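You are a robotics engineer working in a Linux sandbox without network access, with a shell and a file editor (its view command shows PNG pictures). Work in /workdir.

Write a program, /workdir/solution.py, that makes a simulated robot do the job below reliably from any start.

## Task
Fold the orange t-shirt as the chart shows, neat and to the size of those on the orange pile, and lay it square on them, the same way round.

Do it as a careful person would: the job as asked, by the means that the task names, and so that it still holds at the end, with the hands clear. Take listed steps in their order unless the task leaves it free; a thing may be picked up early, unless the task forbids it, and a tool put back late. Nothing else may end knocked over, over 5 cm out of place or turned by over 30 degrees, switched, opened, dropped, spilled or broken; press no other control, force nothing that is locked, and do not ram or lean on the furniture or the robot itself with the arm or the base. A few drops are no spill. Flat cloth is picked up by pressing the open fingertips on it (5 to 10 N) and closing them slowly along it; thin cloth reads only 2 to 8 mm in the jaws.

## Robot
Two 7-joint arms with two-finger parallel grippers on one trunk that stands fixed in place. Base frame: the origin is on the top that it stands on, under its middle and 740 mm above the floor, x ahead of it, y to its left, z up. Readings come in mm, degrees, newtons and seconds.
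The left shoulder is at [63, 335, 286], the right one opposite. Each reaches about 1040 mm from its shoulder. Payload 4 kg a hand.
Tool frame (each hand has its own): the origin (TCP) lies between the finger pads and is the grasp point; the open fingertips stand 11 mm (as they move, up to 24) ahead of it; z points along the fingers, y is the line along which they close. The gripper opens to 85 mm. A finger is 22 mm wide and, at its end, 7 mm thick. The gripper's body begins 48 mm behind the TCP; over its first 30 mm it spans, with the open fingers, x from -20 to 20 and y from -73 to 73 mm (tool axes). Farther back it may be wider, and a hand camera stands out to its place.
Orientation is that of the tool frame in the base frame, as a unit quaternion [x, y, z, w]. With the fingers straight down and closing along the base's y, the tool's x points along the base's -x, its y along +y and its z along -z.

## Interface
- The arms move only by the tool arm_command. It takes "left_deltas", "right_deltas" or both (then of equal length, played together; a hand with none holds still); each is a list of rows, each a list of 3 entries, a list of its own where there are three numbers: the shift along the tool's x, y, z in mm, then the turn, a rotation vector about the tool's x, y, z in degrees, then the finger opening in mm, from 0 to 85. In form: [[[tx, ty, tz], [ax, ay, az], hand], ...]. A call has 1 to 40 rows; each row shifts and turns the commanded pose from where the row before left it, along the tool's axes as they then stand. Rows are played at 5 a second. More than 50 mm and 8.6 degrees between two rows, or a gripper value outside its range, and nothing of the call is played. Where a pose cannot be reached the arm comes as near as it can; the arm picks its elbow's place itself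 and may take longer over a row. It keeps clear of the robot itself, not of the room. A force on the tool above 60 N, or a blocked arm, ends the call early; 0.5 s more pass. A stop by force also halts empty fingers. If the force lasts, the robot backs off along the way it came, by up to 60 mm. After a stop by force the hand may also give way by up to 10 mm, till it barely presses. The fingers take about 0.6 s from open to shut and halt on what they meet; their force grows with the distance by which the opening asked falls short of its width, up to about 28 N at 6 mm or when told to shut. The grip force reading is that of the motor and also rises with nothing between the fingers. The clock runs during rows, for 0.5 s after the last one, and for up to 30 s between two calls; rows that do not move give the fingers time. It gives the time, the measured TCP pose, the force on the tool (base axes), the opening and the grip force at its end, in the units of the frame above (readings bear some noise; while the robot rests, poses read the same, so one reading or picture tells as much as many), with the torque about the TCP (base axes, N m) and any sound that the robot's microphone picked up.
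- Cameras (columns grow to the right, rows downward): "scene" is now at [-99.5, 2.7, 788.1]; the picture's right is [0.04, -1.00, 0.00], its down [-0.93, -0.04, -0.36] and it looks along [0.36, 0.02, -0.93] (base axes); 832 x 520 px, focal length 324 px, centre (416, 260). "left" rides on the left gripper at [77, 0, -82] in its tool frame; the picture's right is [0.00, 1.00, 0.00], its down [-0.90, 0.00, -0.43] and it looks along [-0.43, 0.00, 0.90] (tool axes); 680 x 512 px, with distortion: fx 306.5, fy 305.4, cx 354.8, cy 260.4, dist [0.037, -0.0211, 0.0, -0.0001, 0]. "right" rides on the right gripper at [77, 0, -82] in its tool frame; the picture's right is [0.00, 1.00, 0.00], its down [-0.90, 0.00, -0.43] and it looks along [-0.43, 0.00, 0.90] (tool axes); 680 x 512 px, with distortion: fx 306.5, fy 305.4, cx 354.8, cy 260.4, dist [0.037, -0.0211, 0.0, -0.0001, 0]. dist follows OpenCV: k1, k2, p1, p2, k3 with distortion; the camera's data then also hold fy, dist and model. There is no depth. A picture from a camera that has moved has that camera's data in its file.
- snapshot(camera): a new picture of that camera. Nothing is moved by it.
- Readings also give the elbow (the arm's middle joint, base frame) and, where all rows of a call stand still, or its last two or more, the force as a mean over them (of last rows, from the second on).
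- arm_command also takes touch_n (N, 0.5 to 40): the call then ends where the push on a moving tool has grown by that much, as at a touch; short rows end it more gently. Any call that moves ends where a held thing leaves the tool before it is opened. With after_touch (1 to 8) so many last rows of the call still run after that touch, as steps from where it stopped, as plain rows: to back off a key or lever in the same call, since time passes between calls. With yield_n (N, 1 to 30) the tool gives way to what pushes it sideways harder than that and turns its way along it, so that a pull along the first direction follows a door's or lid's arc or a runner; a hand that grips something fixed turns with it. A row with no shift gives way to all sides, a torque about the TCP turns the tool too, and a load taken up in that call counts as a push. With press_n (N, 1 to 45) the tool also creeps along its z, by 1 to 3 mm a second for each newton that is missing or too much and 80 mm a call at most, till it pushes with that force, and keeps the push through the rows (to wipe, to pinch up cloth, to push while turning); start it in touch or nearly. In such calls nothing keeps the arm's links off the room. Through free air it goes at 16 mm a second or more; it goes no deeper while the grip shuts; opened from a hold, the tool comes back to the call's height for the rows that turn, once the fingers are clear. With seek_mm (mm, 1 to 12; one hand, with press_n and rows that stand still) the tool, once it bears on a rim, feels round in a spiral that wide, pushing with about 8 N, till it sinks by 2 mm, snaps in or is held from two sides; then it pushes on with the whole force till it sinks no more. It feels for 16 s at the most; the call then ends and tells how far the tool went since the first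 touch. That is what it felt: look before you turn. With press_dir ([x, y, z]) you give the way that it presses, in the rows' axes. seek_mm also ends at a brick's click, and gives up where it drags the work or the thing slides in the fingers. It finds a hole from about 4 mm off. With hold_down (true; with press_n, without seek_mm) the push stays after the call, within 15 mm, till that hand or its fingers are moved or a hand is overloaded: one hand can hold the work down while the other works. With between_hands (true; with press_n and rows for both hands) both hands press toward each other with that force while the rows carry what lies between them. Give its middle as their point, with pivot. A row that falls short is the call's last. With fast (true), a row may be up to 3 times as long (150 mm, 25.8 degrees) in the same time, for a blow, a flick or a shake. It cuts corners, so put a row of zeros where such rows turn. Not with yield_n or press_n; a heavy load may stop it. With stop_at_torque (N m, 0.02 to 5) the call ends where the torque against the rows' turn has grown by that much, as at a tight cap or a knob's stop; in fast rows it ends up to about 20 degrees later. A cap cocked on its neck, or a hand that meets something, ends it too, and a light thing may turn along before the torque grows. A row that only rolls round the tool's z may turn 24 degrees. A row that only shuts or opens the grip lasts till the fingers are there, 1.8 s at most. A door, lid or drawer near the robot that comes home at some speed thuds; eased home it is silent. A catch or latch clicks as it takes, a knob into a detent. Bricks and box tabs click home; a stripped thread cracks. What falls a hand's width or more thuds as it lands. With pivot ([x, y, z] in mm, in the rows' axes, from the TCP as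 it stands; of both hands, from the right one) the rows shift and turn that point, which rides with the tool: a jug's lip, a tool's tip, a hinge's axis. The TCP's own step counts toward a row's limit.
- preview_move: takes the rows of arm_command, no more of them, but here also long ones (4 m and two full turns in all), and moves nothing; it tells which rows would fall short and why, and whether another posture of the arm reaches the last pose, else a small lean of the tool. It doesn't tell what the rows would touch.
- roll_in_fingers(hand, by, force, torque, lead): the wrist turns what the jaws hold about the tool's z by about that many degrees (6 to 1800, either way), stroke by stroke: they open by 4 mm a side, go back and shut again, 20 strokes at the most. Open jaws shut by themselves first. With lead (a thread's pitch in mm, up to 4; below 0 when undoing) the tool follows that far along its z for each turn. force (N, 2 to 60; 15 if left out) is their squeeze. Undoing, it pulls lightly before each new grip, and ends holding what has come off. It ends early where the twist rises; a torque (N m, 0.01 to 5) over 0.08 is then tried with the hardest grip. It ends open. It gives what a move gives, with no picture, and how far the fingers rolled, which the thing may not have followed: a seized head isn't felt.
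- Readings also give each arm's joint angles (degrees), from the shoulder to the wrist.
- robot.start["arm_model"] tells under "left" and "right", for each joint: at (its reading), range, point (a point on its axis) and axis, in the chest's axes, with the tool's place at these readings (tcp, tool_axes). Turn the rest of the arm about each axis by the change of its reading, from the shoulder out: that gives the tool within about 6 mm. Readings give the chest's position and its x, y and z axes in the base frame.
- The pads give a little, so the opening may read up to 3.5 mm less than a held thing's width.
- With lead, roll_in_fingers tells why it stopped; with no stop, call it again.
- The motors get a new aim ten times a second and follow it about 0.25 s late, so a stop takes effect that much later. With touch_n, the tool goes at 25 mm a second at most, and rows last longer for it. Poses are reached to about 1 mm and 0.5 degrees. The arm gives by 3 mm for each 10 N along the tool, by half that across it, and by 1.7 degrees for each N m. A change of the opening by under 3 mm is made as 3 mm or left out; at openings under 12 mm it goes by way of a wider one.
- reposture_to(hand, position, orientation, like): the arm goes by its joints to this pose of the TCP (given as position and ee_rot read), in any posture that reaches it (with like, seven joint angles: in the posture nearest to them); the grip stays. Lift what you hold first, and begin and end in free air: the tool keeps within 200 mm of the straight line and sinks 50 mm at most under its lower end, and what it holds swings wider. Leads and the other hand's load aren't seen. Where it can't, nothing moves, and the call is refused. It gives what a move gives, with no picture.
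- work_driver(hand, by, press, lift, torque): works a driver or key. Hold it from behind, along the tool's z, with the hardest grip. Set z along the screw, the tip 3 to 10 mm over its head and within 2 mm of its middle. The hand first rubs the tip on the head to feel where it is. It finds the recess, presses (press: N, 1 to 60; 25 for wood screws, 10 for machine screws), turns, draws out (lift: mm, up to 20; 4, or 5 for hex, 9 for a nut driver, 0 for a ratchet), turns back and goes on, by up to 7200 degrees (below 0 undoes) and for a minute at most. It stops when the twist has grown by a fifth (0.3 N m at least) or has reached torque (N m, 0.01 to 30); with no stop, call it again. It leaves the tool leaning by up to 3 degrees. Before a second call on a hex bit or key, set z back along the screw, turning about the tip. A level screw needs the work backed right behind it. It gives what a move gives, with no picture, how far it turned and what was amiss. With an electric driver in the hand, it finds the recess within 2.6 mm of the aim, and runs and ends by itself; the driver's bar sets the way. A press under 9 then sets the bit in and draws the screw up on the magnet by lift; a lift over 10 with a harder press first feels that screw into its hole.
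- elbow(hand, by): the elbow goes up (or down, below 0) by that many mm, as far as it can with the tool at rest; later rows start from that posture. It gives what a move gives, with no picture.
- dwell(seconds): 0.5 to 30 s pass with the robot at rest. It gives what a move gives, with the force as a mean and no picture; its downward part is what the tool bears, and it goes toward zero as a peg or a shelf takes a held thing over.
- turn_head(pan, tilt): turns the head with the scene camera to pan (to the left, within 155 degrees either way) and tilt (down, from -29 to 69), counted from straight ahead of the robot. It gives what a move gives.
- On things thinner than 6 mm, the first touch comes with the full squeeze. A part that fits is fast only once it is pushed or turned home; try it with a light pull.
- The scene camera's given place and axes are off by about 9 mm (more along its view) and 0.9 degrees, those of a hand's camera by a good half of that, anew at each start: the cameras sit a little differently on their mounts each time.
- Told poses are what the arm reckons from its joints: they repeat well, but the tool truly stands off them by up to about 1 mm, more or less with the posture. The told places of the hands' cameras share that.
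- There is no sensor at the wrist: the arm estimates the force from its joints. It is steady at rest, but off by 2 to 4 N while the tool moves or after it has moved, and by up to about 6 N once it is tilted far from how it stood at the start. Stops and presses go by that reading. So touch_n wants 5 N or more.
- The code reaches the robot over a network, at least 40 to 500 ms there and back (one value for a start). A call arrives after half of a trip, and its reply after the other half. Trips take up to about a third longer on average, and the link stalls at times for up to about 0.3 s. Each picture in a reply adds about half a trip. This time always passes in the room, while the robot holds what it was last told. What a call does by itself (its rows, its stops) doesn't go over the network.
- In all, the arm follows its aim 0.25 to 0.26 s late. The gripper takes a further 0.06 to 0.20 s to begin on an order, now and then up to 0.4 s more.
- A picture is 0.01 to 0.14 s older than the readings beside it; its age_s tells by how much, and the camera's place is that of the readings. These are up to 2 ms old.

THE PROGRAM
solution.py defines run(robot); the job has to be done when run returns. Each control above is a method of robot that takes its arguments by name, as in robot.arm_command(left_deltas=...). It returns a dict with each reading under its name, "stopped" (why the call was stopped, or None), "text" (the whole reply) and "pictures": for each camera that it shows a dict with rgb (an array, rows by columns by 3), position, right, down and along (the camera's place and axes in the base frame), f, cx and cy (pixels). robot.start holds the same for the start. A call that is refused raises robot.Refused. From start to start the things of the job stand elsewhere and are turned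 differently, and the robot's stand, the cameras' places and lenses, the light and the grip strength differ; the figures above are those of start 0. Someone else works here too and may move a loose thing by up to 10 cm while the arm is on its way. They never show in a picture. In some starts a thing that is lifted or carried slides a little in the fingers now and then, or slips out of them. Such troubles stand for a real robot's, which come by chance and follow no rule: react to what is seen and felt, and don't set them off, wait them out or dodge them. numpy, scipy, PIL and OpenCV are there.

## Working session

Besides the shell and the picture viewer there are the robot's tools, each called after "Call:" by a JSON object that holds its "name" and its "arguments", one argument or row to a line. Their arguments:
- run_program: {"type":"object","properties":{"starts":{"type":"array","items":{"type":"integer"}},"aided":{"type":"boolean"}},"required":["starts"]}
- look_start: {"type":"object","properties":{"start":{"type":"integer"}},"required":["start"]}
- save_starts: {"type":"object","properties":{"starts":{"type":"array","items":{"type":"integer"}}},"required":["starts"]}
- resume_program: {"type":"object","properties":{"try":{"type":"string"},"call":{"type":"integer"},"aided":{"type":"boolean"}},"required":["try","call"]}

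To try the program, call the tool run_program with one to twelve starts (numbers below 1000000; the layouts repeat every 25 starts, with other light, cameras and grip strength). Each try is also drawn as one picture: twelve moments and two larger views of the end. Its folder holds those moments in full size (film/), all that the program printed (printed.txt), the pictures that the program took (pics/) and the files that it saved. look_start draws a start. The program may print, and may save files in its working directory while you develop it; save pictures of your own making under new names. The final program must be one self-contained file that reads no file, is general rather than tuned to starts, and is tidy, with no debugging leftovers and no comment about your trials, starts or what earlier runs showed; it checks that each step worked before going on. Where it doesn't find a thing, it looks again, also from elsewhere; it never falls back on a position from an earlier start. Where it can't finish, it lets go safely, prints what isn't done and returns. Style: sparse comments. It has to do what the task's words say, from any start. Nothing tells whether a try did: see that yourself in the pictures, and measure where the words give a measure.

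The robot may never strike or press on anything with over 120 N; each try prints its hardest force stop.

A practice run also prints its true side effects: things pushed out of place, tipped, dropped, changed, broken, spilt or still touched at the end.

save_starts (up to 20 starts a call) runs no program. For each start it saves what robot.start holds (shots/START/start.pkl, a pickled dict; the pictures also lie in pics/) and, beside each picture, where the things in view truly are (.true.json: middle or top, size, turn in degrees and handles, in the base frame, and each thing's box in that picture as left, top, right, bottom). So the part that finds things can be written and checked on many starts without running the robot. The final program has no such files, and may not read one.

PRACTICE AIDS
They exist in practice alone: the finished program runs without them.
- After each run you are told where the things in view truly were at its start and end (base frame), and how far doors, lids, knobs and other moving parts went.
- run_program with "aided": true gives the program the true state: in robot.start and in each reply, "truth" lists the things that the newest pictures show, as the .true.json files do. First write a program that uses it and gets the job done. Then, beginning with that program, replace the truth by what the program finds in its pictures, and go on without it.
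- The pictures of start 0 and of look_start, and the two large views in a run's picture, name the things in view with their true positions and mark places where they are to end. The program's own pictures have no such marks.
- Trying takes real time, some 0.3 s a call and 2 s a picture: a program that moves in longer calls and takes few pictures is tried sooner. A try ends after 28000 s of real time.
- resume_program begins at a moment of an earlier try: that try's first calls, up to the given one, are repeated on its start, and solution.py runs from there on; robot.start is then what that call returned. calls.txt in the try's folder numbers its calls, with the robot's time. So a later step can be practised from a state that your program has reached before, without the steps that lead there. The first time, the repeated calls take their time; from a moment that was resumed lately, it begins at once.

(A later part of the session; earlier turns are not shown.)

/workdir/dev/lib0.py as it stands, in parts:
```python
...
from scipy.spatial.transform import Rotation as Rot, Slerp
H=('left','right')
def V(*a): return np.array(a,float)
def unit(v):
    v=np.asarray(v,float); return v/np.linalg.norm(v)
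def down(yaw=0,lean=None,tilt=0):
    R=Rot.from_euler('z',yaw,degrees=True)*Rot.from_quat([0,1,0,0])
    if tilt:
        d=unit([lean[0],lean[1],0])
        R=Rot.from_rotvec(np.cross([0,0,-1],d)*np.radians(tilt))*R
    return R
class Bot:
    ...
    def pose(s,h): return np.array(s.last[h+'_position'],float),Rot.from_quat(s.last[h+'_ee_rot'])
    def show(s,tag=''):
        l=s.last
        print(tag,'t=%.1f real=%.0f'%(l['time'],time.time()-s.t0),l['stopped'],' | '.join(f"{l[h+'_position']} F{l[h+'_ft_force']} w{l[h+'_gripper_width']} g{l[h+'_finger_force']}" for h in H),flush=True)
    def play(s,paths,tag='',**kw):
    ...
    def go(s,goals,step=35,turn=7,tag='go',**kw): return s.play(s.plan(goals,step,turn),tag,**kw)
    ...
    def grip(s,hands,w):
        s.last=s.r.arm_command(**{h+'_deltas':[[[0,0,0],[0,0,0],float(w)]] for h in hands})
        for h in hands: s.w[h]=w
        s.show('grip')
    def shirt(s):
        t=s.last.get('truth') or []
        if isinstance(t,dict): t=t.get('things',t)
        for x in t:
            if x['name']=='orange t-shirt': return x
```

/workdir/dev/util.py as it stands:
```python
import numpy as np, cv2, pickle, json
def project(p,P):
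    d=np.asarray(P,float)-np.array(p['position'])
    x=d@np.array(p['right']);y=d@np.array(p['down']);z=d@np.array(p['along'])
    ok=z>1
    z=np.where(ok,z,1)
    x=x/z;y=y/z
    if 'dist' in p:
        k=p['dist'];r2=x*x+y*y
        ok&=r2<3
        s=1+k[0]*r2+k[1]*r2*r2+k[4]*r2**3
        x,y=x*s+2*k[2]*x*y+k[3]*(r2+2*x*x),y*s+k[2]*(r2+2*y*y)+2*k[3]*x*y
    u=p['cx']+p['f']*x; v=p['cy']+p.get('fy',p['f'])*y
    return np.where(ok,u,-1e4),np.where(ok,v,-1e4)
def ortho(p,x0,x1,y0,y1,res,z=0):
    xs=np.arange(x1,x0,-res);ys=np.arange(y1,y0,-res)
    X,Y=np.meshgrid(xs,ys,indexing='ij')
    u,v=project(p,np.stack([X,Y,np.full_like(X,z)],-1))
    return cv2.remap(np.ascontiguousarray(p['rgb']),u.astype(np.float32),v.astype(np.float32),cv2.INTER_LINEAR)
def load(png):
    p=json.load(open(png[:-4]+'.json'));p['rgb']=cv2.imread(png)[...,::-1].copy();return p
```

View /workdir/pics/t.png

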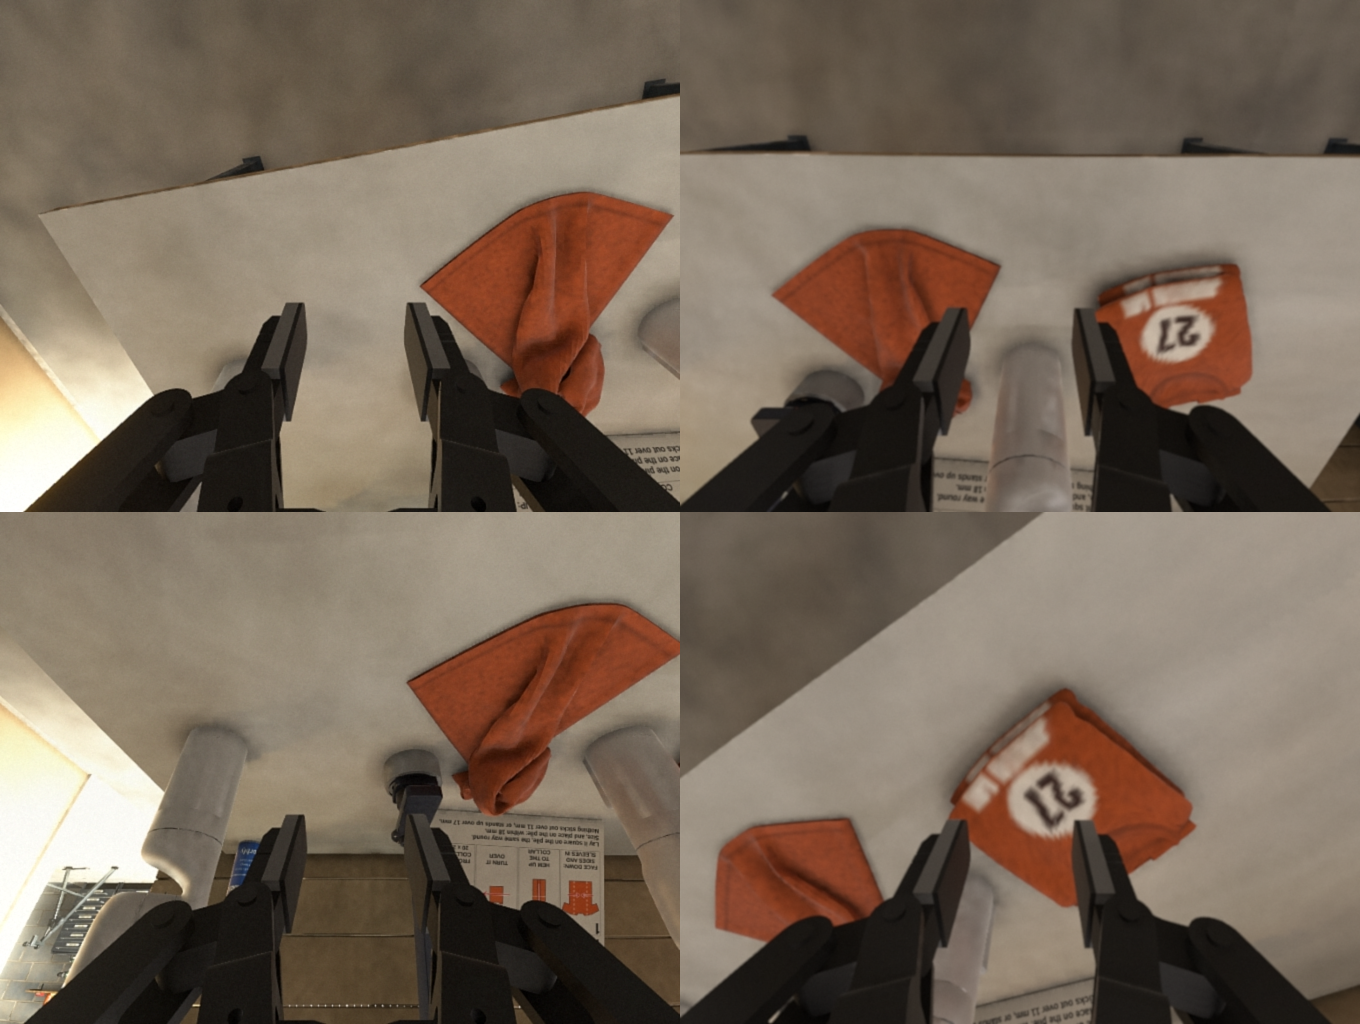

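```bash
cd /workdir; cat >> dev/lib0.py <<'EOF'
BASE={'left':V(60,330,286),'right':V(60,-330,286)}
def need_tilt(h,p):
    d=np.asarray(p,float)-BASE[h]; r=np.hypot(d[0],d[1])
    for t in sorted(range(-60,90),key=abs):
        a=np.radians(t); rw=r-310*np.sin(a); hw=d[2]+310*np.cos(a); D=np.hypot(rw,hw)
        if not 255<D<712: continue
        q6=np.degrees(np.arctan2(hw,rw)-np.arccos((D*D+314**2-421**2)/(2*D*314)))+90-t
        if abs(q6)<108: return t,d[:2]/r
    return 0,d[:2]/r
def ori(h,p,yaw):
    t,u=need_tilt(h,p)
    return down(yaw,u,t)
def heading(h,p): return np.degrees(np.arctan2(p[1]-BASE[h][1],p[0]-BASE[h][0]))
def at(h,p,yaw,*w): return (np.array(p,float),ori(h,p,yaw),*w)
def snap(b,cams=('scene',)):
    for c in cams: r=b.r.snapshot(camera=c)
    for x in r.get('truth',[]):
        if x['name']=='orange t-shirt': print('   truth',x['own_corners'],x['neck'],x['lies_open'],x['top_z'])
    return r
def pinch_pose(h,p,yaw):
    t,u=need_tilt(h,[p[0],p[1],25])
    if t: yaw=heading(h,p)+180
    return down(yaw,u,t),t,yaw
def pinch(b,goals,w=40,n=3,force=7,hover=90):
    G={}; out={}
    for h,(p,yaw) in goals.items():
        R,t,yaw=pinch_pose(h,p,yaw); z=R.apply([0,0,1]); out[h]=yaw
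        q=V(p[0],p[1],5+11*abs(np.sin(np.radians(t))))-23*z
        G[h]=[(q+[0,0,hover],R,w),(q,R,w)]
    b.go({h:g[:1] for h,g in G.items()},step=48,turn=8.4)
    b.go({h:g[1:] for h,g in G.items()},step=25)
    b.pinch(list(goals),n,force)
    return out
EOF
cat > dev/e3.py <<'EOF'
def run(robot):
    b=Bot(robot)
    t=b.shirt()
    c=np.array(t['own_corners']); A,B=c[0],c[1]; mid=np.array(t['centre'])
    diag=A[0]<B[0]-100
    gA=A+unit(mid-A)*28; gB=B+unit(mid-B)*28
    y0=np.degrees(np.arctan2(*(A-B)[[1,0]]))-90
    b.go({'left':[at('left',(*gA[:2],280),y0+90)],'right':[at('right',(*gB[:2],280),y0+90)]},step=48,turn=8.4)
    yw=pinch(b,{'left':(gA,y0+180),'right':(gB,y0+180)})
    n=unit([1,1,0]) if diag else V(1,0,0); l=V(-n[1],n[0],0); ya=180+np.degrees(np.arctan2(n[1],n[0]))
    o=-l*345 if diag else V(0,0,0)
    def both(d,z,w): return {h:at(h,o+n*d+l*s*w/2+[0,0,z],ya) for h,s in zip(H,(1,-1))}
    def seq(L,**k):
        P=[both(*x) for x in L]; b.go({h:[p[h] for p in P] for h in H},**k)
    b.go({'left':[at('left',(*gA[:2],250),yw['left'])],'right':[at('right',(*gB[:2],250),yw['right'])]})
    seq([(300,560,300)])
    for w in (320,335,350,365):
        seq([(300,560,w)]); 
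        if abs((np.array(b.last['left_ft_force'])-b.last['right_ft_force'])@l)>9: break
    snap(b,('scene','left'))
    d0=-20 if diag else 130
    seq([(d0+100,560,w),(d0,560,w)])
    seq([(d0+40,480,w),(d0+140,370,w),(d0+440,40,w)] if diag else [(d0+40,480,w),(d0+140,370,w),(d0+300,180,w),(d0+420,40,w)],step=30)
    snap(b)
    if diag:
        b.grip(H,50)
        seq([(d0+440,250,w+100)])
        b.go({h:[(b.pose(h)[0],None,85)] for h in H})
        snap(b,('scene','left','right'))
    else: snap(b,('left','right'))
EOF
cat dev/lib0.py dev/e3.py > solution.py
```

```text
(no output)
```

Call:
{"name": "run_program", "arguments": {
  "starts": [8,2],
  "aided": true
}}

```text
start 8: the program ran to its end; ended at 39 s after 21 calls; force stops 0; side effects: none; picture: runs/006_start8/film.png
truly, at the start (base frame, mm): orange t-shirt middle [333.0, -274.0, 23.0], its own corners (two of the hem, then the upper outer ends) [[307.0, -57.0, 2.0], [559.0, -266.0, 2.0], [314.0, -379.0, 1.0], [242.0, -335.0, 1.0]], the middle of its top edge [319.0, -339.0, 35.0], 38% lying open; folded orange t-shirt middle [589.0, -475.0, 31.0], turned 134.0 degrees; folded orange t-shirt middle [592.0, -475.0, 10.0], turned 131.0 degrees; folding chart middle [161.0, -632.0, 133.0], turned 144.0 degrees
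truly, at the end (base frame, mm): orange t-shirt middle [406.0, -103.0, -17.0], its own corners (two of the hem, then the upper outer ends) [[425.0, 69.0, -174.0], [639.0, -146.0, -125.0], [438.0, -305.0, 1.0], [216.0, -18.0, 1.0]], the middle of its top edge [251.0, -217.0, 2.0], 64% lying open; folded orange t-shirt middle [589.0, -475.0, 31.0], turned 134.0 degrees
go t=4.0 real=3 None [310.4, -85.2, 280.0] F[-0.1, 1.3, -0.1] w85.2 g0.0 | [531.8, -266.6, 280.6] F[-1.7, 1.2, -1.8] w85.2 g0.2
go t=7.0 real=5 None [309.9, -85.2, 118.1] F[0.1, 0.9, 1.9] w40.3 g0.1 | [531.3, -266.5, 117.4] F[-1.7, 1.2, -0.1] w40.1 g0.0
go t=8.6 real=9 None [310.0, -84.3, 27.4] F[0.9, 0.4, 0.6] w40.3 g0.2 | [531.3, -266.2, 27.5] F[-0.4, 0.4, 0.9] w40.1 g0.1
pinch t=16.4 real=60 None [311.6, -86.1, 26.5] F[-0.1, -0.9, 6.0] w1.9 g41.9 | [532.0, -265.2, 25.7] F[-3.7, 2.1, 6.8] w3.6 g5.3
go t=18.6 real=73 None [309.9, -83.6, 245.6] F[0.3, -0.4, 0.8] w1.9 g42.2 | [530.6, -268.7, 245.6] F[-0.2, 0.6, -2.0] w3.1 g4.7
go t=21.5 real=86 None [351.0, 74.7, 559.3] F[-0.3, -0.6, -0.9] w1.9 g41.5 | [563.0, -137.3, 559.1] F[-1.4, 2.0, -1.0] w3.1 g4.6
go t=22.3 real=90 None [343.5, 80.7, 559.3] F[1.3, 0.2, 0.5] w1.9 g41.7 | [570.0, -145.8, 560.4] F[-2.1, 2.1, -2.7] w3.1 g4.9
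go t=23.1 real=93 None [336.8, 86.9, 560.5] F[0.8, -0.5, 0.2] w1.9 g42.0 | [574.2, -149.0, 559.7] F[-2.9, 2.1, -0.6] w3.1 g4.8
go t=23.9 real=97 None [333.2, 91.9, 560.1] F[3.1, -2.1, 0.2] w1.9 g41.6 | [579.5, -155.0, 560.0] F[-3.4, 1.9, -0.5] w3.6 g6.5
go t=24.8 real=100 None [327.9, 95.8, 559.8] F[4.8, -3.8, 1.0] w1.9 g42.2 | [584.3, -159.6, 560.0] F[-4.1, 3.8, -2.5] w4.3 g9.1
   truth [[346.0, 106.0, 536.0], [609.0, -148.0, 541.0], [584.0, -164.0, 170.0], [309.0, 88.0, 182.0]] [451.0, -25.0, 114.0] 0.14 560.0
go t=27.8 real=115 None [103.2, -128.8, 561.2] F[4.1, -3.2, -0.6] w1.9 g41.6 | [356.8, -386.9, 558.6] F[-5.8, 4.5, -0.6] w4.3 g9.4
go t=33.0 real=140 None [408.8, 176.2, 37.9] F[4.3, -4.4, 0.5] w1.9 g41.5 | [669.9, -79.6, 36.6] F[-5.4, 5.4, -0.7] w4.8 g10.4
   truth [[423.0, 189.0, 12.0], [685.0, -69.0, 7.0], [435.0, -303.0, 1.0], [186.0, -45.0, 1.0]] [261.0, -228.0, 2.0] 0.84 40.0
grip t=35.1 real=153 None [408.7, 176.7, 37.8] F[-0.1, 0.5, 0.2] w50.4 g0.1 | [669.4, -79.7, 36.4] F[-1.4, 1.1, -1.4] w49.9 g0.1
go t=37.1 real=161 None [375.1, 219.4, 249.0] F[-1.0, 0.3, 1.1] w50.4 g0.0 | [707.2, -113.6, 251.7] F[0.0, 2.1, 0.2] w49.9 g0.0
go t=38.3 real=164 None [375.1, 219.3, 248.6] F[-1.4, 0.2, 1.0] w85.2 g0.0 | [706.6, -112.9, 251.4] F[-1.4, 1.1, -0.4] w84.7 g0.1
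   truth [[425.0, 69.0, -174.0], [639.0, -146.0, -125.0], [438.0, -305.0, 1.0], [216.0, -18.0, 1.0]] [251.0, -217.0, 2.0] 0.64 40.0

start 2: the program ran to its end; ended at 31 s after 17 calls; force stops 0; side effects: race tee is still touched; picture: runs/006_start2/film.png
truly, at the start (base frame, mm): orange t-shirt middle [177.0, -177.0, 23.0], its own corners (two of the hem, then the upper outer ends) [[353.0, -46.0, 2.0], [296.0, -369.0, 2.0], [77.0, -212.0, 1.0], [79.0, -128.0, 1.0]], the middle of its top edge [113.0, -197.0, 35.0], 37% lying open; folded orange t-shirt middle [225.0, -543.0, 31.0], turned 103.0 degrees; folded orange t-shirt middle [225.0, -553.0, 10.0], turned 100.0 degrees
truly, at the end (base frame, mm): orange t-shirt middle [359.0, 4.0, 3.0], its own corners (two of the hem, then the upper outer ends) [[568.0, 180.0, 15.0], [571.0, -186.0, 12.0], [247.0, -168.0, 1.0], [261.0, 192.0, 1.0]], the middle of its top edge [163.0, 2.0, 2.0], 81% lying open
go t=2.6 real=2 None [331.2, -62.0, 280.0] F[3.5, -0.4, 0.7] w85.2 g0.1 | [281.3, -345.3, 279.8] F[-1.1, -0.9, 0.1] w85.2 g0.0
go t=5.7 real=4 None [330.4, -63.7, 117.9] F[1.2, -0.4, -0.2] w40.4 g0.0 | [283.7, -345.4, 118.8] F[-0.3, -0.1, 0.0] w40.8 g0.0
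go t=7.2 real=8 None [329.8, -62.6, 27.6] F[0.5, -1.2, 0.5] w40.4 g0.0 | [283.0, -345.7, 29.1] F[0.8, 0.4, 0.6] w40.4 g0.1
pinch t=15.0 real=58 None [330.9, -64.0, 26.1] F[0.6, -1.6, 6.0] w2.0 g29.7 | [282.5, -344.7, 26.6] F[1.4, 1.1, 6.0] w3.6 g3.7
go t=17.2 real=70 None [329.2, -61.6, 247.0] F[1.3, -2.6, -0.5] w2.0 g29.9 | [282.7, -345.6, 247.6] F[0.5, -0.3, -1.3] w3.2 g3.2
go t=20.0 real=83 None [299.5, 149.0, 560.2] F[0.0, -0.5, -1.2] w2.0 g29.7 | [298.9, -150.0, 560.5] F[-0.6, -0.4, -0.7] w3.2 g2.7
go t=20.8 real=87 None [299.9, 159.7, 559.7] F[1.0, -0.5, -1.0] w2.0 g29.9 | [300.6, -161.1, 560.0] F[-0.8, 3.1, -1.5] w3.2 g3.0
go t=21.6 real=90 None [300.2, 168.0, 559.4] F[1.4, -1.3, 0.8] w2.0 g30.0 | [300.2, -167.1, 560.2] F[0.5, 3.4, 0.4] w3.6 g3.4
go t=22.4 real=94 None [300.2, 174.2, 560.6] F[3.2, -2.9, -0.6] w2.0 g30.0 | [299.9, -174.9, 559.8] F[0.2, 2.0, 0.8] w4.0 g4.7
go t=23.3 real=97 None [299.9, 181.6, 560.4] F[0.8, -5.7, -0.6] w2.0 g30.2 | [299.6, -181.0, 560.4] F[-0.9, 5.0, 0.4] w4.8 g6.7
   truth [[324.0, 179.0, 541.0], [327.0, -183.0, 538.0], [294.0, -179.0, 169.0], [291.0, 194.0, 177.0]] [314.0, 10.0, 110.0] 0.15 559.0
go t=25.2 real=108 None [130.1, 182.8, 560.2] F[0.3, -3.3, -0.6] w2.0 g30.5 | [130.6, -182.9, 560.2] F[-0.5, 2.2, -1.1] w4.4 g6.1
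go t=30.6 real=134 None [549.1, 181.3, 40.5] F[2.1, -6.9, 0.4] w2.0 g29.9 | [548.8, -182.0, 39.6] F[0.8, 6.1, -0.3] w4.8 g7.1
   truth [[568.0, 180.0, 15.0], [571.0, -186.0, 11.0], [247.0, -168.0, 1.0], [261.0, 192.0, 1.0]] [163.0, 2.0, 2.0] 0.81 31.0
   truth [[568.0, 180.0, 15.0], [571.0, -186.0, 12.0], [247.0, -168.0, 1.0], [261.0, 192.0, 1.0]] [163.0, 2.0, 2.0] 0.81 31.0
```

```bash
cd /workdir; for d in $(ls -d runs/* | tail -2); do echo $d; cut -c1-220 $d/printed.txt; done
```

```text
runs/006_start2
go t=2.6 real=2 None [331.2, -62.0, 280.0] F[3.5, -0.4, 0.7] w85.2 g0.1 | [281.3, -345.3, 279.8] F[-1.1, -0.9, 0.1] w85.2 g0.0
go t=5.7 real=4 None [330.4, -63.7, 117.9] F[1.2, -0.4, -0.2] w40.4 g0.0 | [283.7, -345.4, 118.8] F[-0.3, -0.1, 0.0] w40.8 g0.0
go t=7.2 real=8 None [329.8, -62.6, 27.6] F[0.5, -1.2, 0.5] w40.4 g0.0 | [283.0, -345.7, 29.1] F[0.8, 0.4, 0.6] w40.4 g0.1
pinch t=15.0 real=58 None [330.9, -64.0, 26.1] F[0.6, -1.6, 6.0] w2.0 g29.7 | [282.5, -344.7, 26.6] F[1.4, 1.1, 6.0] w3.6 g3.7
go t=17.2 real=70 None [329.2, -61.6, 247.0] F[1.3, -2.6, -0.5] w2.0 g29.9 | [282.7, -345.6, 247.6] F[0.5, -0.3, -1.3] w3.2 g3.2
go t=20.0 real=83 None [299.5, 149.0, 560.2] F[0.0, -0.5, -1.2] w2.0 g29.7 | [298.9, -150.0, 560.5] F[-0.6, -0.4, -0.7] w3.2 g2.7
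go t=20.8 real=87 None [299.9, 159.7, 559.7] F[1.0, -0.5, -1.0] w2.0 g29.9 | [300.6, -161.1, 560.0] F[-0.8, 3.1, -1.5] w3.2 g3.0
go t=21.6 real=90 None [300.2, 168.0, 559.4] F[1.4, -1.3, 0.8] w2.0 g30.0 | [300.2, -167.1, 560.2] F[0.5, 3.4, 0.4] w3.6 g3.4
go t=22.4 real=94 None [300.2, 174.2, 560.6] F[3.2, -2.9, -0.6] w2.0 g30.0 | [299.9, -174.9, 559.8] F[0.2, 2.0, 0.8] w4.0 g4.7
go t=23.3 real=97 None [299.9, 181.6, 560.4] F[0.8, -5.7, -0.6] w2.0 g30.2 | [299.6, -181.0, 560.4] F[-0.9, 5.0, 0.4] w4.8 g6.7
   truth [[324.0, 179.0, 541.0], [327.0, -183.0, 538.0], [294.0, -179.0, 169.0], [291.0, 194.0, 177.0]] [314.0, 10.0, 110.0] 0.15 559.0
go t=25.2 real=108 None [130.1, 182.8, 560.2] F[0.3, -3.3, -0.6] w2.0 g30.5 | [130.6, -182.9, 560.2] F[-0.5, 2.2, -1.1] w4.4 g6.1
go t=30.6 real=134 None [549.1, 181.3, 40.5] F[2.1, -6.9, 0.4] w2.0 g29.9 | [548.8, -182.0, 39.6] F[0.8, 6.1, -0.3] w4.8 g7.1
   truth [[568.0, 180.0, 15.0], [571.0, -186.0, 11.0], [247.0, -168.0, 1.0], [261.0, 192.0, 1.0]] [163.0, 2.0, 2.0] 0.81 31.0
   truth [[568.0, 180.0, 15.0], [571.0, -186.0, 12.0], [247.0, -168.0, 1.0], [261.0, 192.0, 1.0]] [163.0, 2.0, 2.0] 0.81 31.0
runs/006_start8
go t=4.0 real=3 None [310.4, -85.2, 280.0] F[-0.1, 1.3, -0.1] w85.2 g0.0 | [531.8, -266.6, 280.6] F[-1.7, 1.2, -1.8] w85.2 g0.2
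go t=7.0 real=5 None [309.9, -85.2, 118.1] F[0.1, 0.9, 1.9] w40.3 g0.1 | [531.3, -266.5, 117.4] F[-1.7, 1.2, -0.1] w40.1 g0.0
go t=8.6 real=9 None [310.0, -84.3, 27.4] F[0.9, 0.4, 0.6] w40.3 g0.2 | [531.3, -266.2, 27.5] F[-0.4, 0.4, 0.9] w40.1 g0.1
pinch t=16.4 real=60 None [311.6, -86.1, 26.5] F[-0.1, -0.9, 6.0] w1.9 g41.9 | [532.0, -265.2, 25.7] F[-3.7, 2.1, 6.8] w3.6 g5.3
go t=18.6 real=73 None [309.9, -83.6, 245.6] F[0.3, -0.4, 0.8] w1.9 g42.2 | [530.6, -268.7, 245.6] F[-0.2, 0.6, -2.0] w3.1 g4.7
go t=21.5 real=86 None [351.0, 74.7, 559.3] F[-0.3, -0.6, -0.9] w1.9 g41.5 | [563.0, -137.3, 559.1] F[-1.4, 2.0, -1.0] w3.1 g4.6
go t=22.3 real=90 None [343.5, 80.7, 559.3] F[1.3, 0.2, 0.5] w1.9 g41.7 | [570.0, -145.8, 560.4] F[-2.1, 2.1, -2.7] w3.1 g4.9
go t=23.1 real=93 None [336.8, 86.9, 560.5] F[0.8, -0.5, 0.2] w1.9 g42.0 | [574.2, -149.0, 559.7] F[-2.9, 2.1, -0.6] w3.1 g4.8
go t=23.9 real=97 None [333.2, 91.9, 560.1] F[3.1, -2.1, 0.2] w1.9 g41.6 | [579.5, -155.0, 560.0] F[-3.4, 1.9, -0.5] w3.6 g6.5
go t=24.8 real=100 None [327.9, 95.8, 559.8] F[4.8, -3.8, 1.0] w1.9 g42.2 | [584.3, -159.6, 560.0] F[-4.1, 3.8, -2.5] w4.3 g9.1
   truth [[346.0, 106.0, 536.0], [609.0, -148.0, 541.0], [584.0, -164.0, 170.0], [309.0, 88.0, 182.0]] [451.0, -25.0, 114.0] 0.14 560.0
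go t=27.8 real=115 None [103.2, -128.8, 561.2] F[4.1, -3.2, -0.6] w1.9 g41.6 | [356.8, -386.9, 558.6] F[-5.8, 4.5, -0.6] w4.3 g9.4
go t=33.0 real=140 None [408.8, 176.2, 37.9] F[4.3, -4.4, 0.5] w1.9 g41.5 | [669.9, -79.6, 36.6] F[-5.4, 5.4, -0.7] w4.8 g10.4
   truth [[423.0, 189.0, 12.0], [685.0, -69.0, 7.0], [435.0, -303.0, 1.0], [186.0, -45.0, 1.0]] [261.0, -228.0, 2.0] 0.84 40.0
grip t=35.1 real=153 None [408.7, 176.7, 37.8] F[-0.1, 0.5, 0.2] w50.4 g0.1 | [669.4, -79.7, 36.4] F[-1.4, 1.1, -1.4] w49.9 g0.1
go t=37.1 real=161 None [375.1, 219.4, 249.0] F[-1.0, 0.3, 1.1] w50.4 g0.0 | [707.2, -113.6, 251.7] F[0.0, 2.1, 0.2] w49.9 g0.0
go t=38.3 real=164 None [375.1, 219.3, 248.6] F[-1.4, 0.2, 1.0] w85.2 g0.0 | [706.6, -112.9, 251.4] F[-1.4, 1.1, -0.4] w84.7 g0.1
   truth [[425.0, 69.0, -174.0], [639.0, -146.0, -125.0], [438.0, -305.0, 1.0], [216.0, -18.0, 1.0]] [251.0, -217.0, 2.0] 0.64 40.0
```

```bash
cd /workdir; cat > dev/mont.py <<'EOF'
import sys,glob,cv2,numpy as np
# mont.py cols scale files...
cols=int(sys.argv[1]); sc=float(sys.argv[2]); fs=sys.argv[3:]
ims=[cv2.imread(f) for f in fs]
Hh=max(i.shape[0] for i in ims); W=max(i.shape[1] for i in ims)
out=np.zeros((Hh*((len(ims)+cols-1)//cols),W*cols,3),np.uint8)
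for k,(i,f) in enumerate(zip(ims,fs)):
    p=f.split('/'); lab=(p[1] if len(p)>2 else '')+' '+p[-1][:-4]
    cv2.putText(i,lab,(5,int(16/sc)),0,.5/sc,(0,255,255),max(1,int(1/sc)))
    out[k//cols*Hh:k//cols*Hh+i.shape[0],k%cols*W:k%cols*W+i.shape[1]]=i
cv2.imwrite('/workdir/pics/t.png',cv2.resize(out,None,fx=sc,fy=sc,interpolation=cv2.INTER_AREA))
EOF
python3 dev/mont.py 2 .85 $(ls runs/006_start8/pics/*.png | tail -n +4 | head -4) $(ls runs/006_start2/pics/*scene.png | tail -2)
```

```text
(no output)
```

View /workdir/pics/t.png

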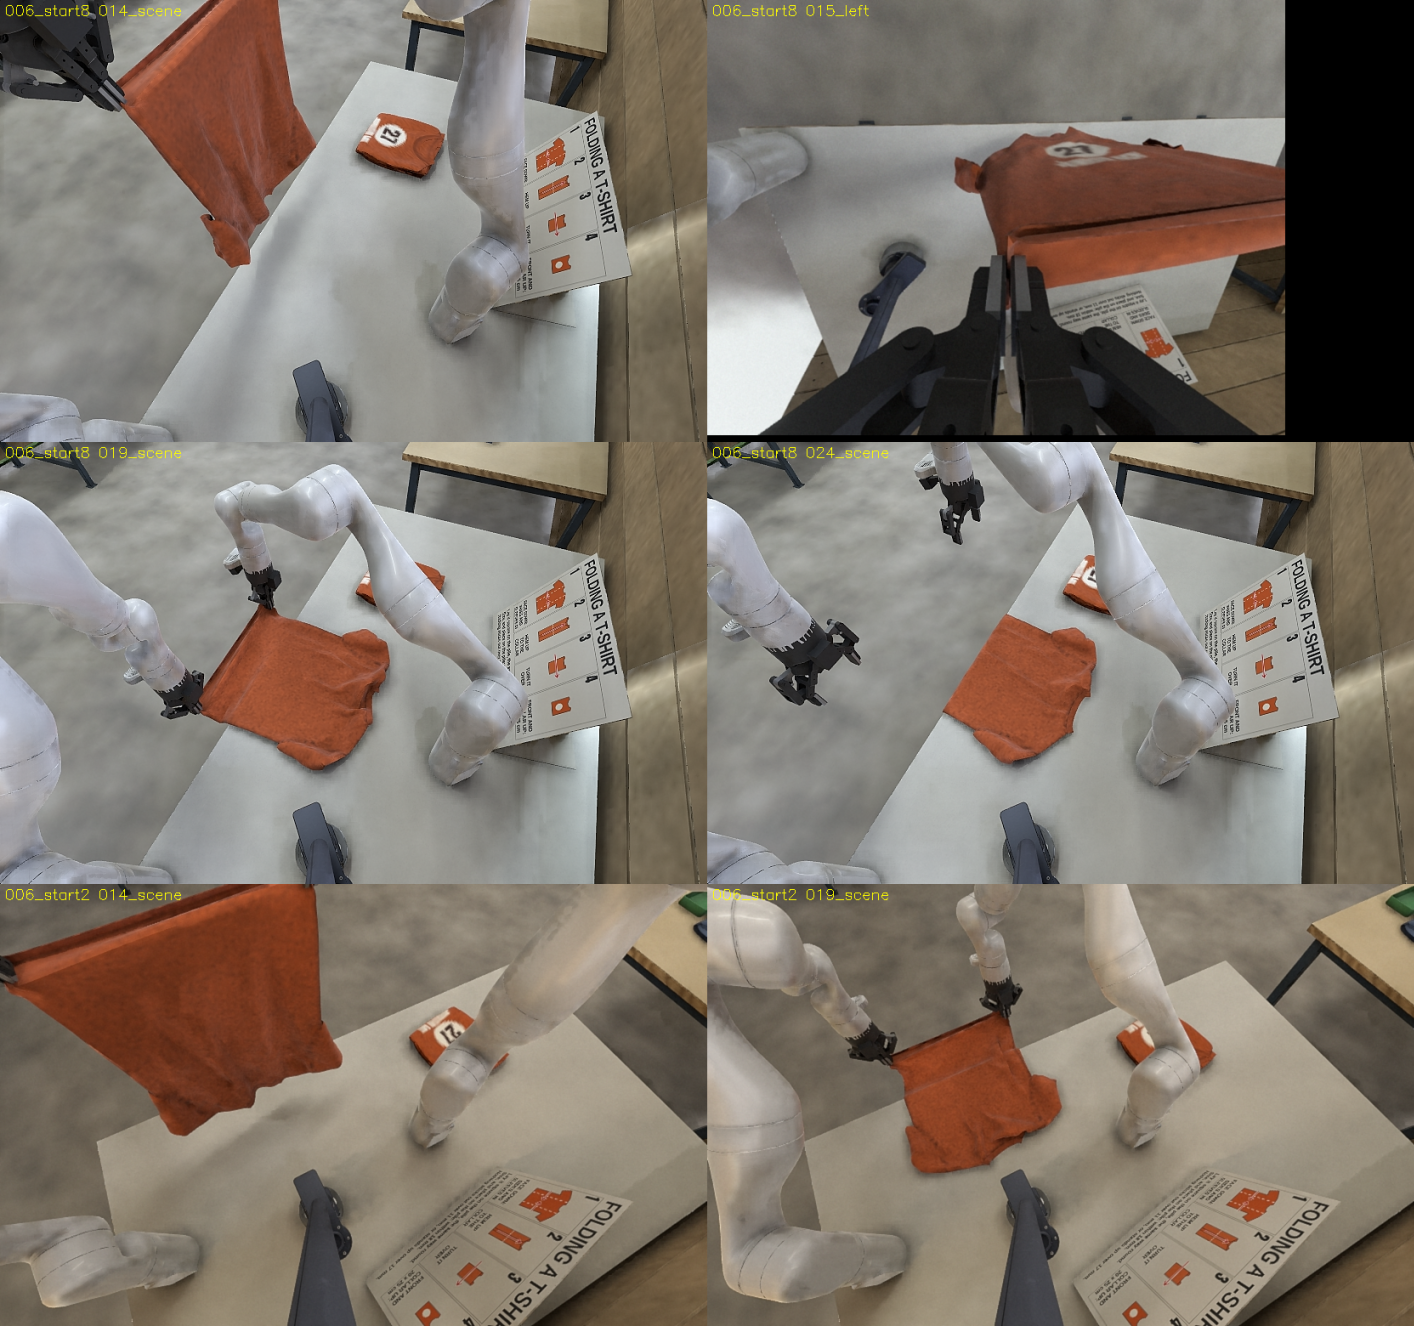

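```bash
cd /workdir; cat > dev/orth.py <<'EOF'
import sys; sys.path.insert(0,'/workdir/dev')
from util import *
# orth.py cols cx cy half res z files
cols=int(sys.argv[1]); cx,cy,half,res,z=map(float,sys.argv[2:7]); ims=[]
for f in sys.argv[7:]:
    im=ortho(load(f),cx-half,cx+half,cy-half,cy+half,res,z)[...,::-1].copy()
    for v in range(int((cx-half)//100*100),int(cx+half)+1,100):
        r=int((cx+half-v)/res); cv2.line(im,(0,r),(12,r),(255,255,0),1); cv2.putText(im,str(v),(14,r+4),0,.4,(255,255,0))
    for v in range(int((cy-half)//100*100),int(cy+half)+1,100):
        c=int((cy+half-v)/res); cv2.line(im,(c,im.shape[0]),(c,im.shape[0]-12),(255,255,0),1); cv2.putText(im,str(v),(c-14,im.shape[0]-16),0,.4,(255,255,0))
    p=f.split('/'); cv2.putText(im,p[1]+' '+p[-1][:-4],(50,14),0,.45,(0,255,255))
    ims.append(im)
while len(ims)%cols: ims.append(ims[0]*0)
cv2.imwrite('/workdir/pics/t.png',np.vstack([np.hstack(ims[i:i+cols]) for i in range(0,len(ims),cols)]))
EOF
python3 dev/orth.py 2 330 -120 350 1 3 $(ls runs/006_start8/pics/*.png | tail -2) $(ls runs/006_start2/pics/*.png | tail -3 | head -1) runs/006_start8/pics/024_scene.png
```

```text
(no output)
```

View /workdir/pics/t.png

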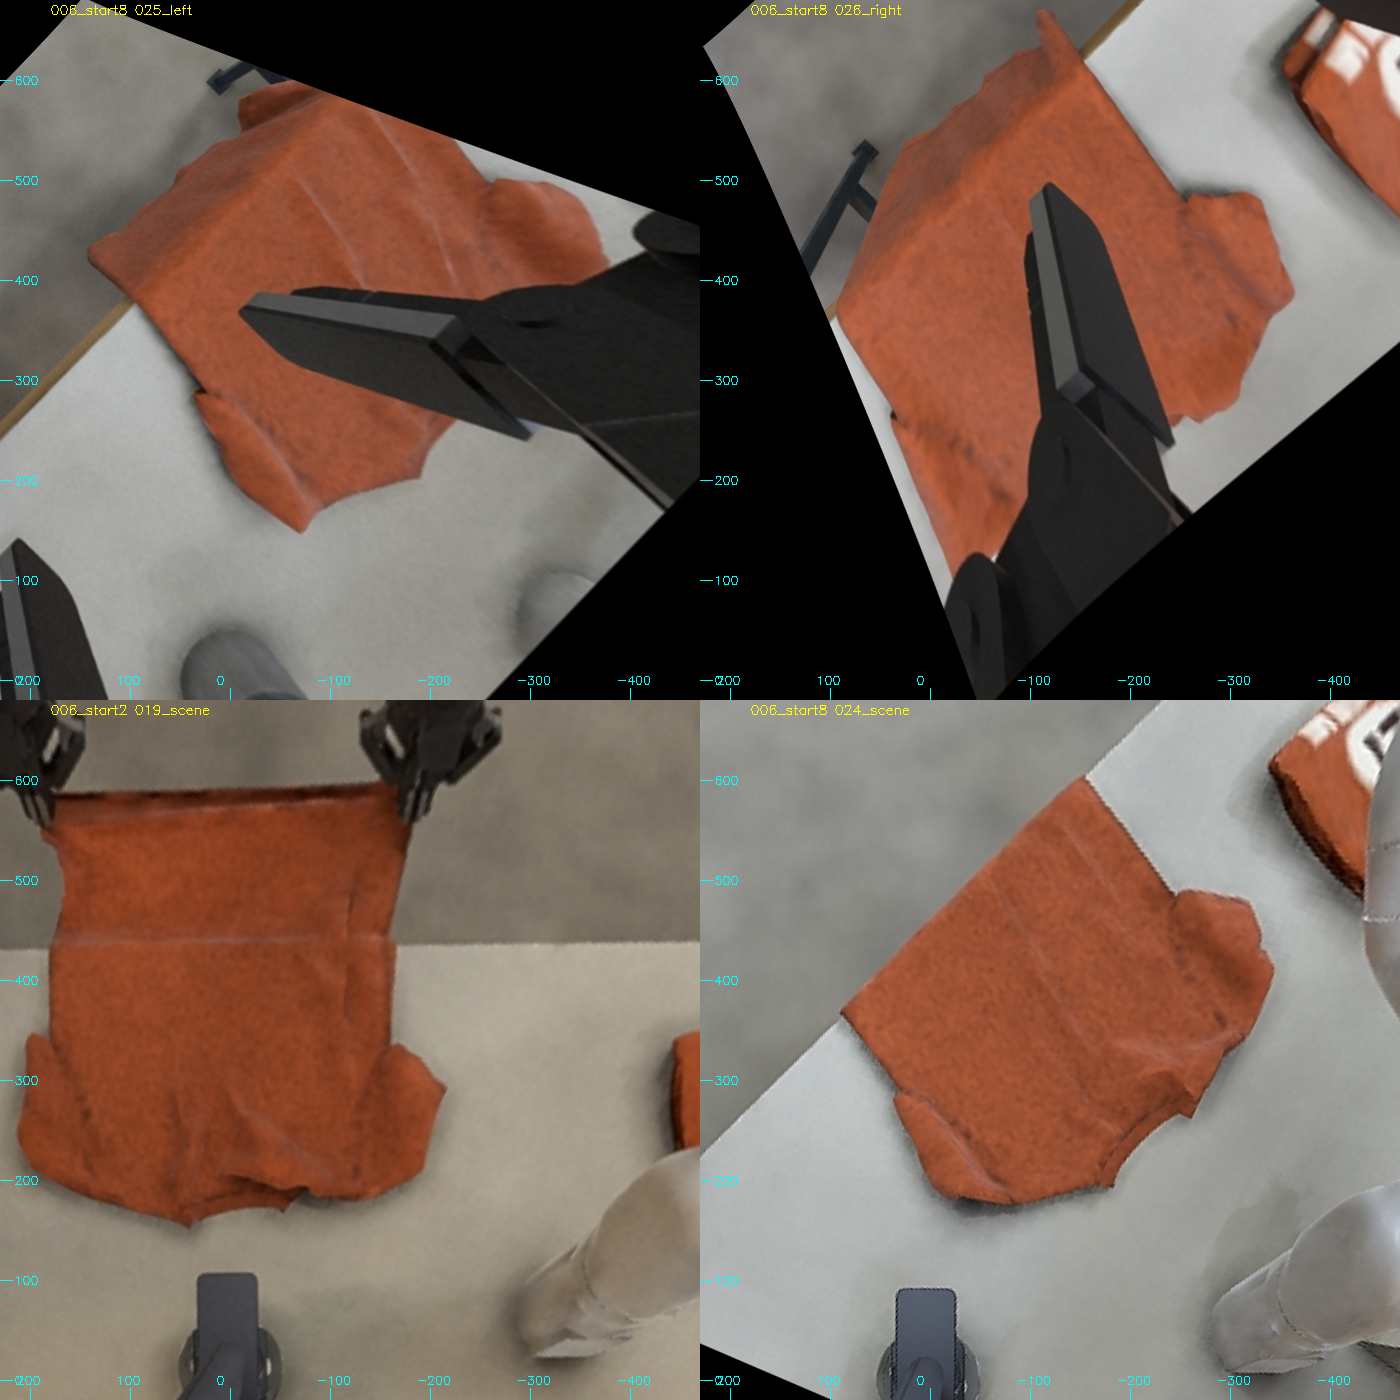

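```bash
cd /workdir; python3 - <<'EOF'
s=open('dev/lib0.py').read()
s=s.replace("""        print(tag,'t=%.1f real=%.0f'%(l['time'],time.time()-s.t0),l['stopped'],' | '.join(f"{l[h+'_position']} F{l[h+'_ft_force']} w{l[h+'_gripper_width']} g{l[h+'_finger_force']}" for h in H),flush=True)""",
"""        log(tag,'t=%.1f real=%.0f'%(l['time'],time.time()-s.t0),l['stopped'],' | '.join(f"{l[h+'_position']} F{l[h+'_ft_force']} w{l[h+'_gripper_width']} g{l[h+'_finger_force']}" for h in H))""")
s=s.replace("H=('left','right')","H=('left','right')\ndef log(*a):\n    with open('log.txt','a') as f: print(*a,file=f)")
s=s.replace("print('   truth',x['own_corners'],x['neck'],x['lies_open'],x['top_z'])","print('truth',np.int32(x['own_corners']).tolist(),np.int32(x['neck']).tolist(),x['lies_open'],x['top_z'])")
open('dev/lib0.py','w').write(s)
EOF
cat runs/006_start2/calls.txt | tr '\n' ';'
cat > dev/e4.py <<'EOF'
def run(robot):
    b=Bot(robot)
    ya=180
    def both(d,z,w=350,y=0): return {h:at(h,V(d,s*w/2+y,z),ya) for h,s in zip(H,(1,-1))}
    def seq(L,**k):
        P=[both(*x) for x in L]; b.go({h:[p[h] for p in P] for h in H},**k)
    seq([(420,660)])
    b.last=robot.turn_head(pan=0,tilt=45)
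    snap(b,('scene','left','right'))
    P={h:b.pose(h) for h in H}
    def shake(offs):
        b.play({h:[(P[h][0]+o,P[h][1],0) for o in offs] for h in H},fast=True)
    shake([V(0,0,-130),V(0,0,-130),V(0,0,0),V(0,0,0)]*3+[V(0,0,0)]*3)
    snap(b)
    shake([V(-100,0,0),V(-100,0,0),V(0,0,0),V(0,0,0)]*3+[V(0,0,0)]*6)
    snap(b,('scene','left','right'))
EOF
cat dev/lib0.py dev/e4.py > solution.py
```

```text
1 2.6 s arm_command;2 5.7 s arm_command;3 7.2 s arm_command;4 15.0 s arm_command;5 17.2 s arm_command;6 20.0 s arm_command;7 20.8 s arm_command;8 21.6 s arm_command;9 22.4 s arm_command;10 23.3 s arm_command;11 23.4 s snapshot;12 23.6 s snapshot;13 25.2 s arm_command;14 30.6 s arm_command;15 30.7 s snapshot;16 30.9 s snapshot;17 31.0 s snapshot;
```

Call:
{"name": "resume_program", "arguments": {
  "try": "runs/006_start2",
  "call": 10,
  "aided": true
}}

```text
start 2: the program ran to its end; ended at 42 s after 11 calls; force stops 0; side effects: race tee is still touched; picture: runs/007_start2/film.png
truly, at the start (base frame, mm): orange t-shirt middle [177.0, -177.0, 23.0], its own corners (two of the hem, then the upper outer ends) [[353.0, -46.0, 2.0], [296.0, -369.0, 2.0], [77.0, -212.0, 1.0], [79.0, -128.0, 1.0]], the middle of its top edge [113.0, -197.0, 35.0], 37% lying open; folded orange t-shirt middle [225.0, -543.0, 31.0], turned 103.0 degrees; folded orange t-shirt middle [225.0, -553.0, 10.0], turned 100.0 degrees
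truly, at the end (base frame, mm): orange t-shirt middle [415.0, 0.0, 419.0], its own corners (two of the hem, then the upper outer ends) [[449.0, 173.0, 647.0], [452.0, -178.0, 646.0], [407.0, -176.0, 267.0], [398.0, 188.0, 273.0]], the middle of its top edge [417.0, -1.0, 205.0], 17% lying open
truth [[448, 173, 647], [452, -179, 646], [420, -178, 267], [414, 190, 273]] [426, 0, 205] 0.15 667.0
truth [[449, 173, 647], [452, -179, 646], [430, -178, 266], [425, 192, 273]] [436, 2, 204] 0.13 667.0
truth [[449, 173, 647], [452, -178, 646], [406, -177, 267], [402, 190, 273]] [420, 0, 205] 0.17 667.0
```

```bash
cd /workdir; d=$(ls -d runs/* | tail -1); ls $d $d/pics/*.png; cat $d/log.txt; python3 dev/mont.py 2 .85 $(ls $d/pics/*.png | tail -7 | grep -v xx | sed -n '1p;2p;3p;4p;5p;6p')
```

```text
runs/007_start2/pics/018_scene.png
runs/007_start2/pics/019_left.png
runs/007_start2/pics/020_right.png
runs/007_start2/pics/023_scene.png
runs/007_start2/pics/026_scene.png
runs/007_start2/pics/027_left.png
runs/007_start2/pics/028_right.png

runs/007_start2:
calls.txt
film
film.png
log.txt
pics
printed.txt
solution.py
go t=25.0 real=8 None [420.4, 176.0, 659.0] F[1.7, -3.4, -1.2] w2.0 g29.6 | [420.3, -177.0, 659.8] F[-2.5, 2.6, -1.3] w4.0 g5.1
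 t=34.5 real=58 None [420.7, 176.2, 658.7] F[0.2, -3.7, 0.7] w2.0 g30.4 | [420.4, -176.9, 659.9] F[-2.2, 1.9, -1.0] w4.0 g5.2
 t=41.5 real=91 None [420.7, 176.4, 660.0] F[1.3, -4.0, -1.1] w2.0 g29.3 | [420.0, -176.6, 660.3] F[-1.3, 1.7, -0.8] w4.0 g4.9
```

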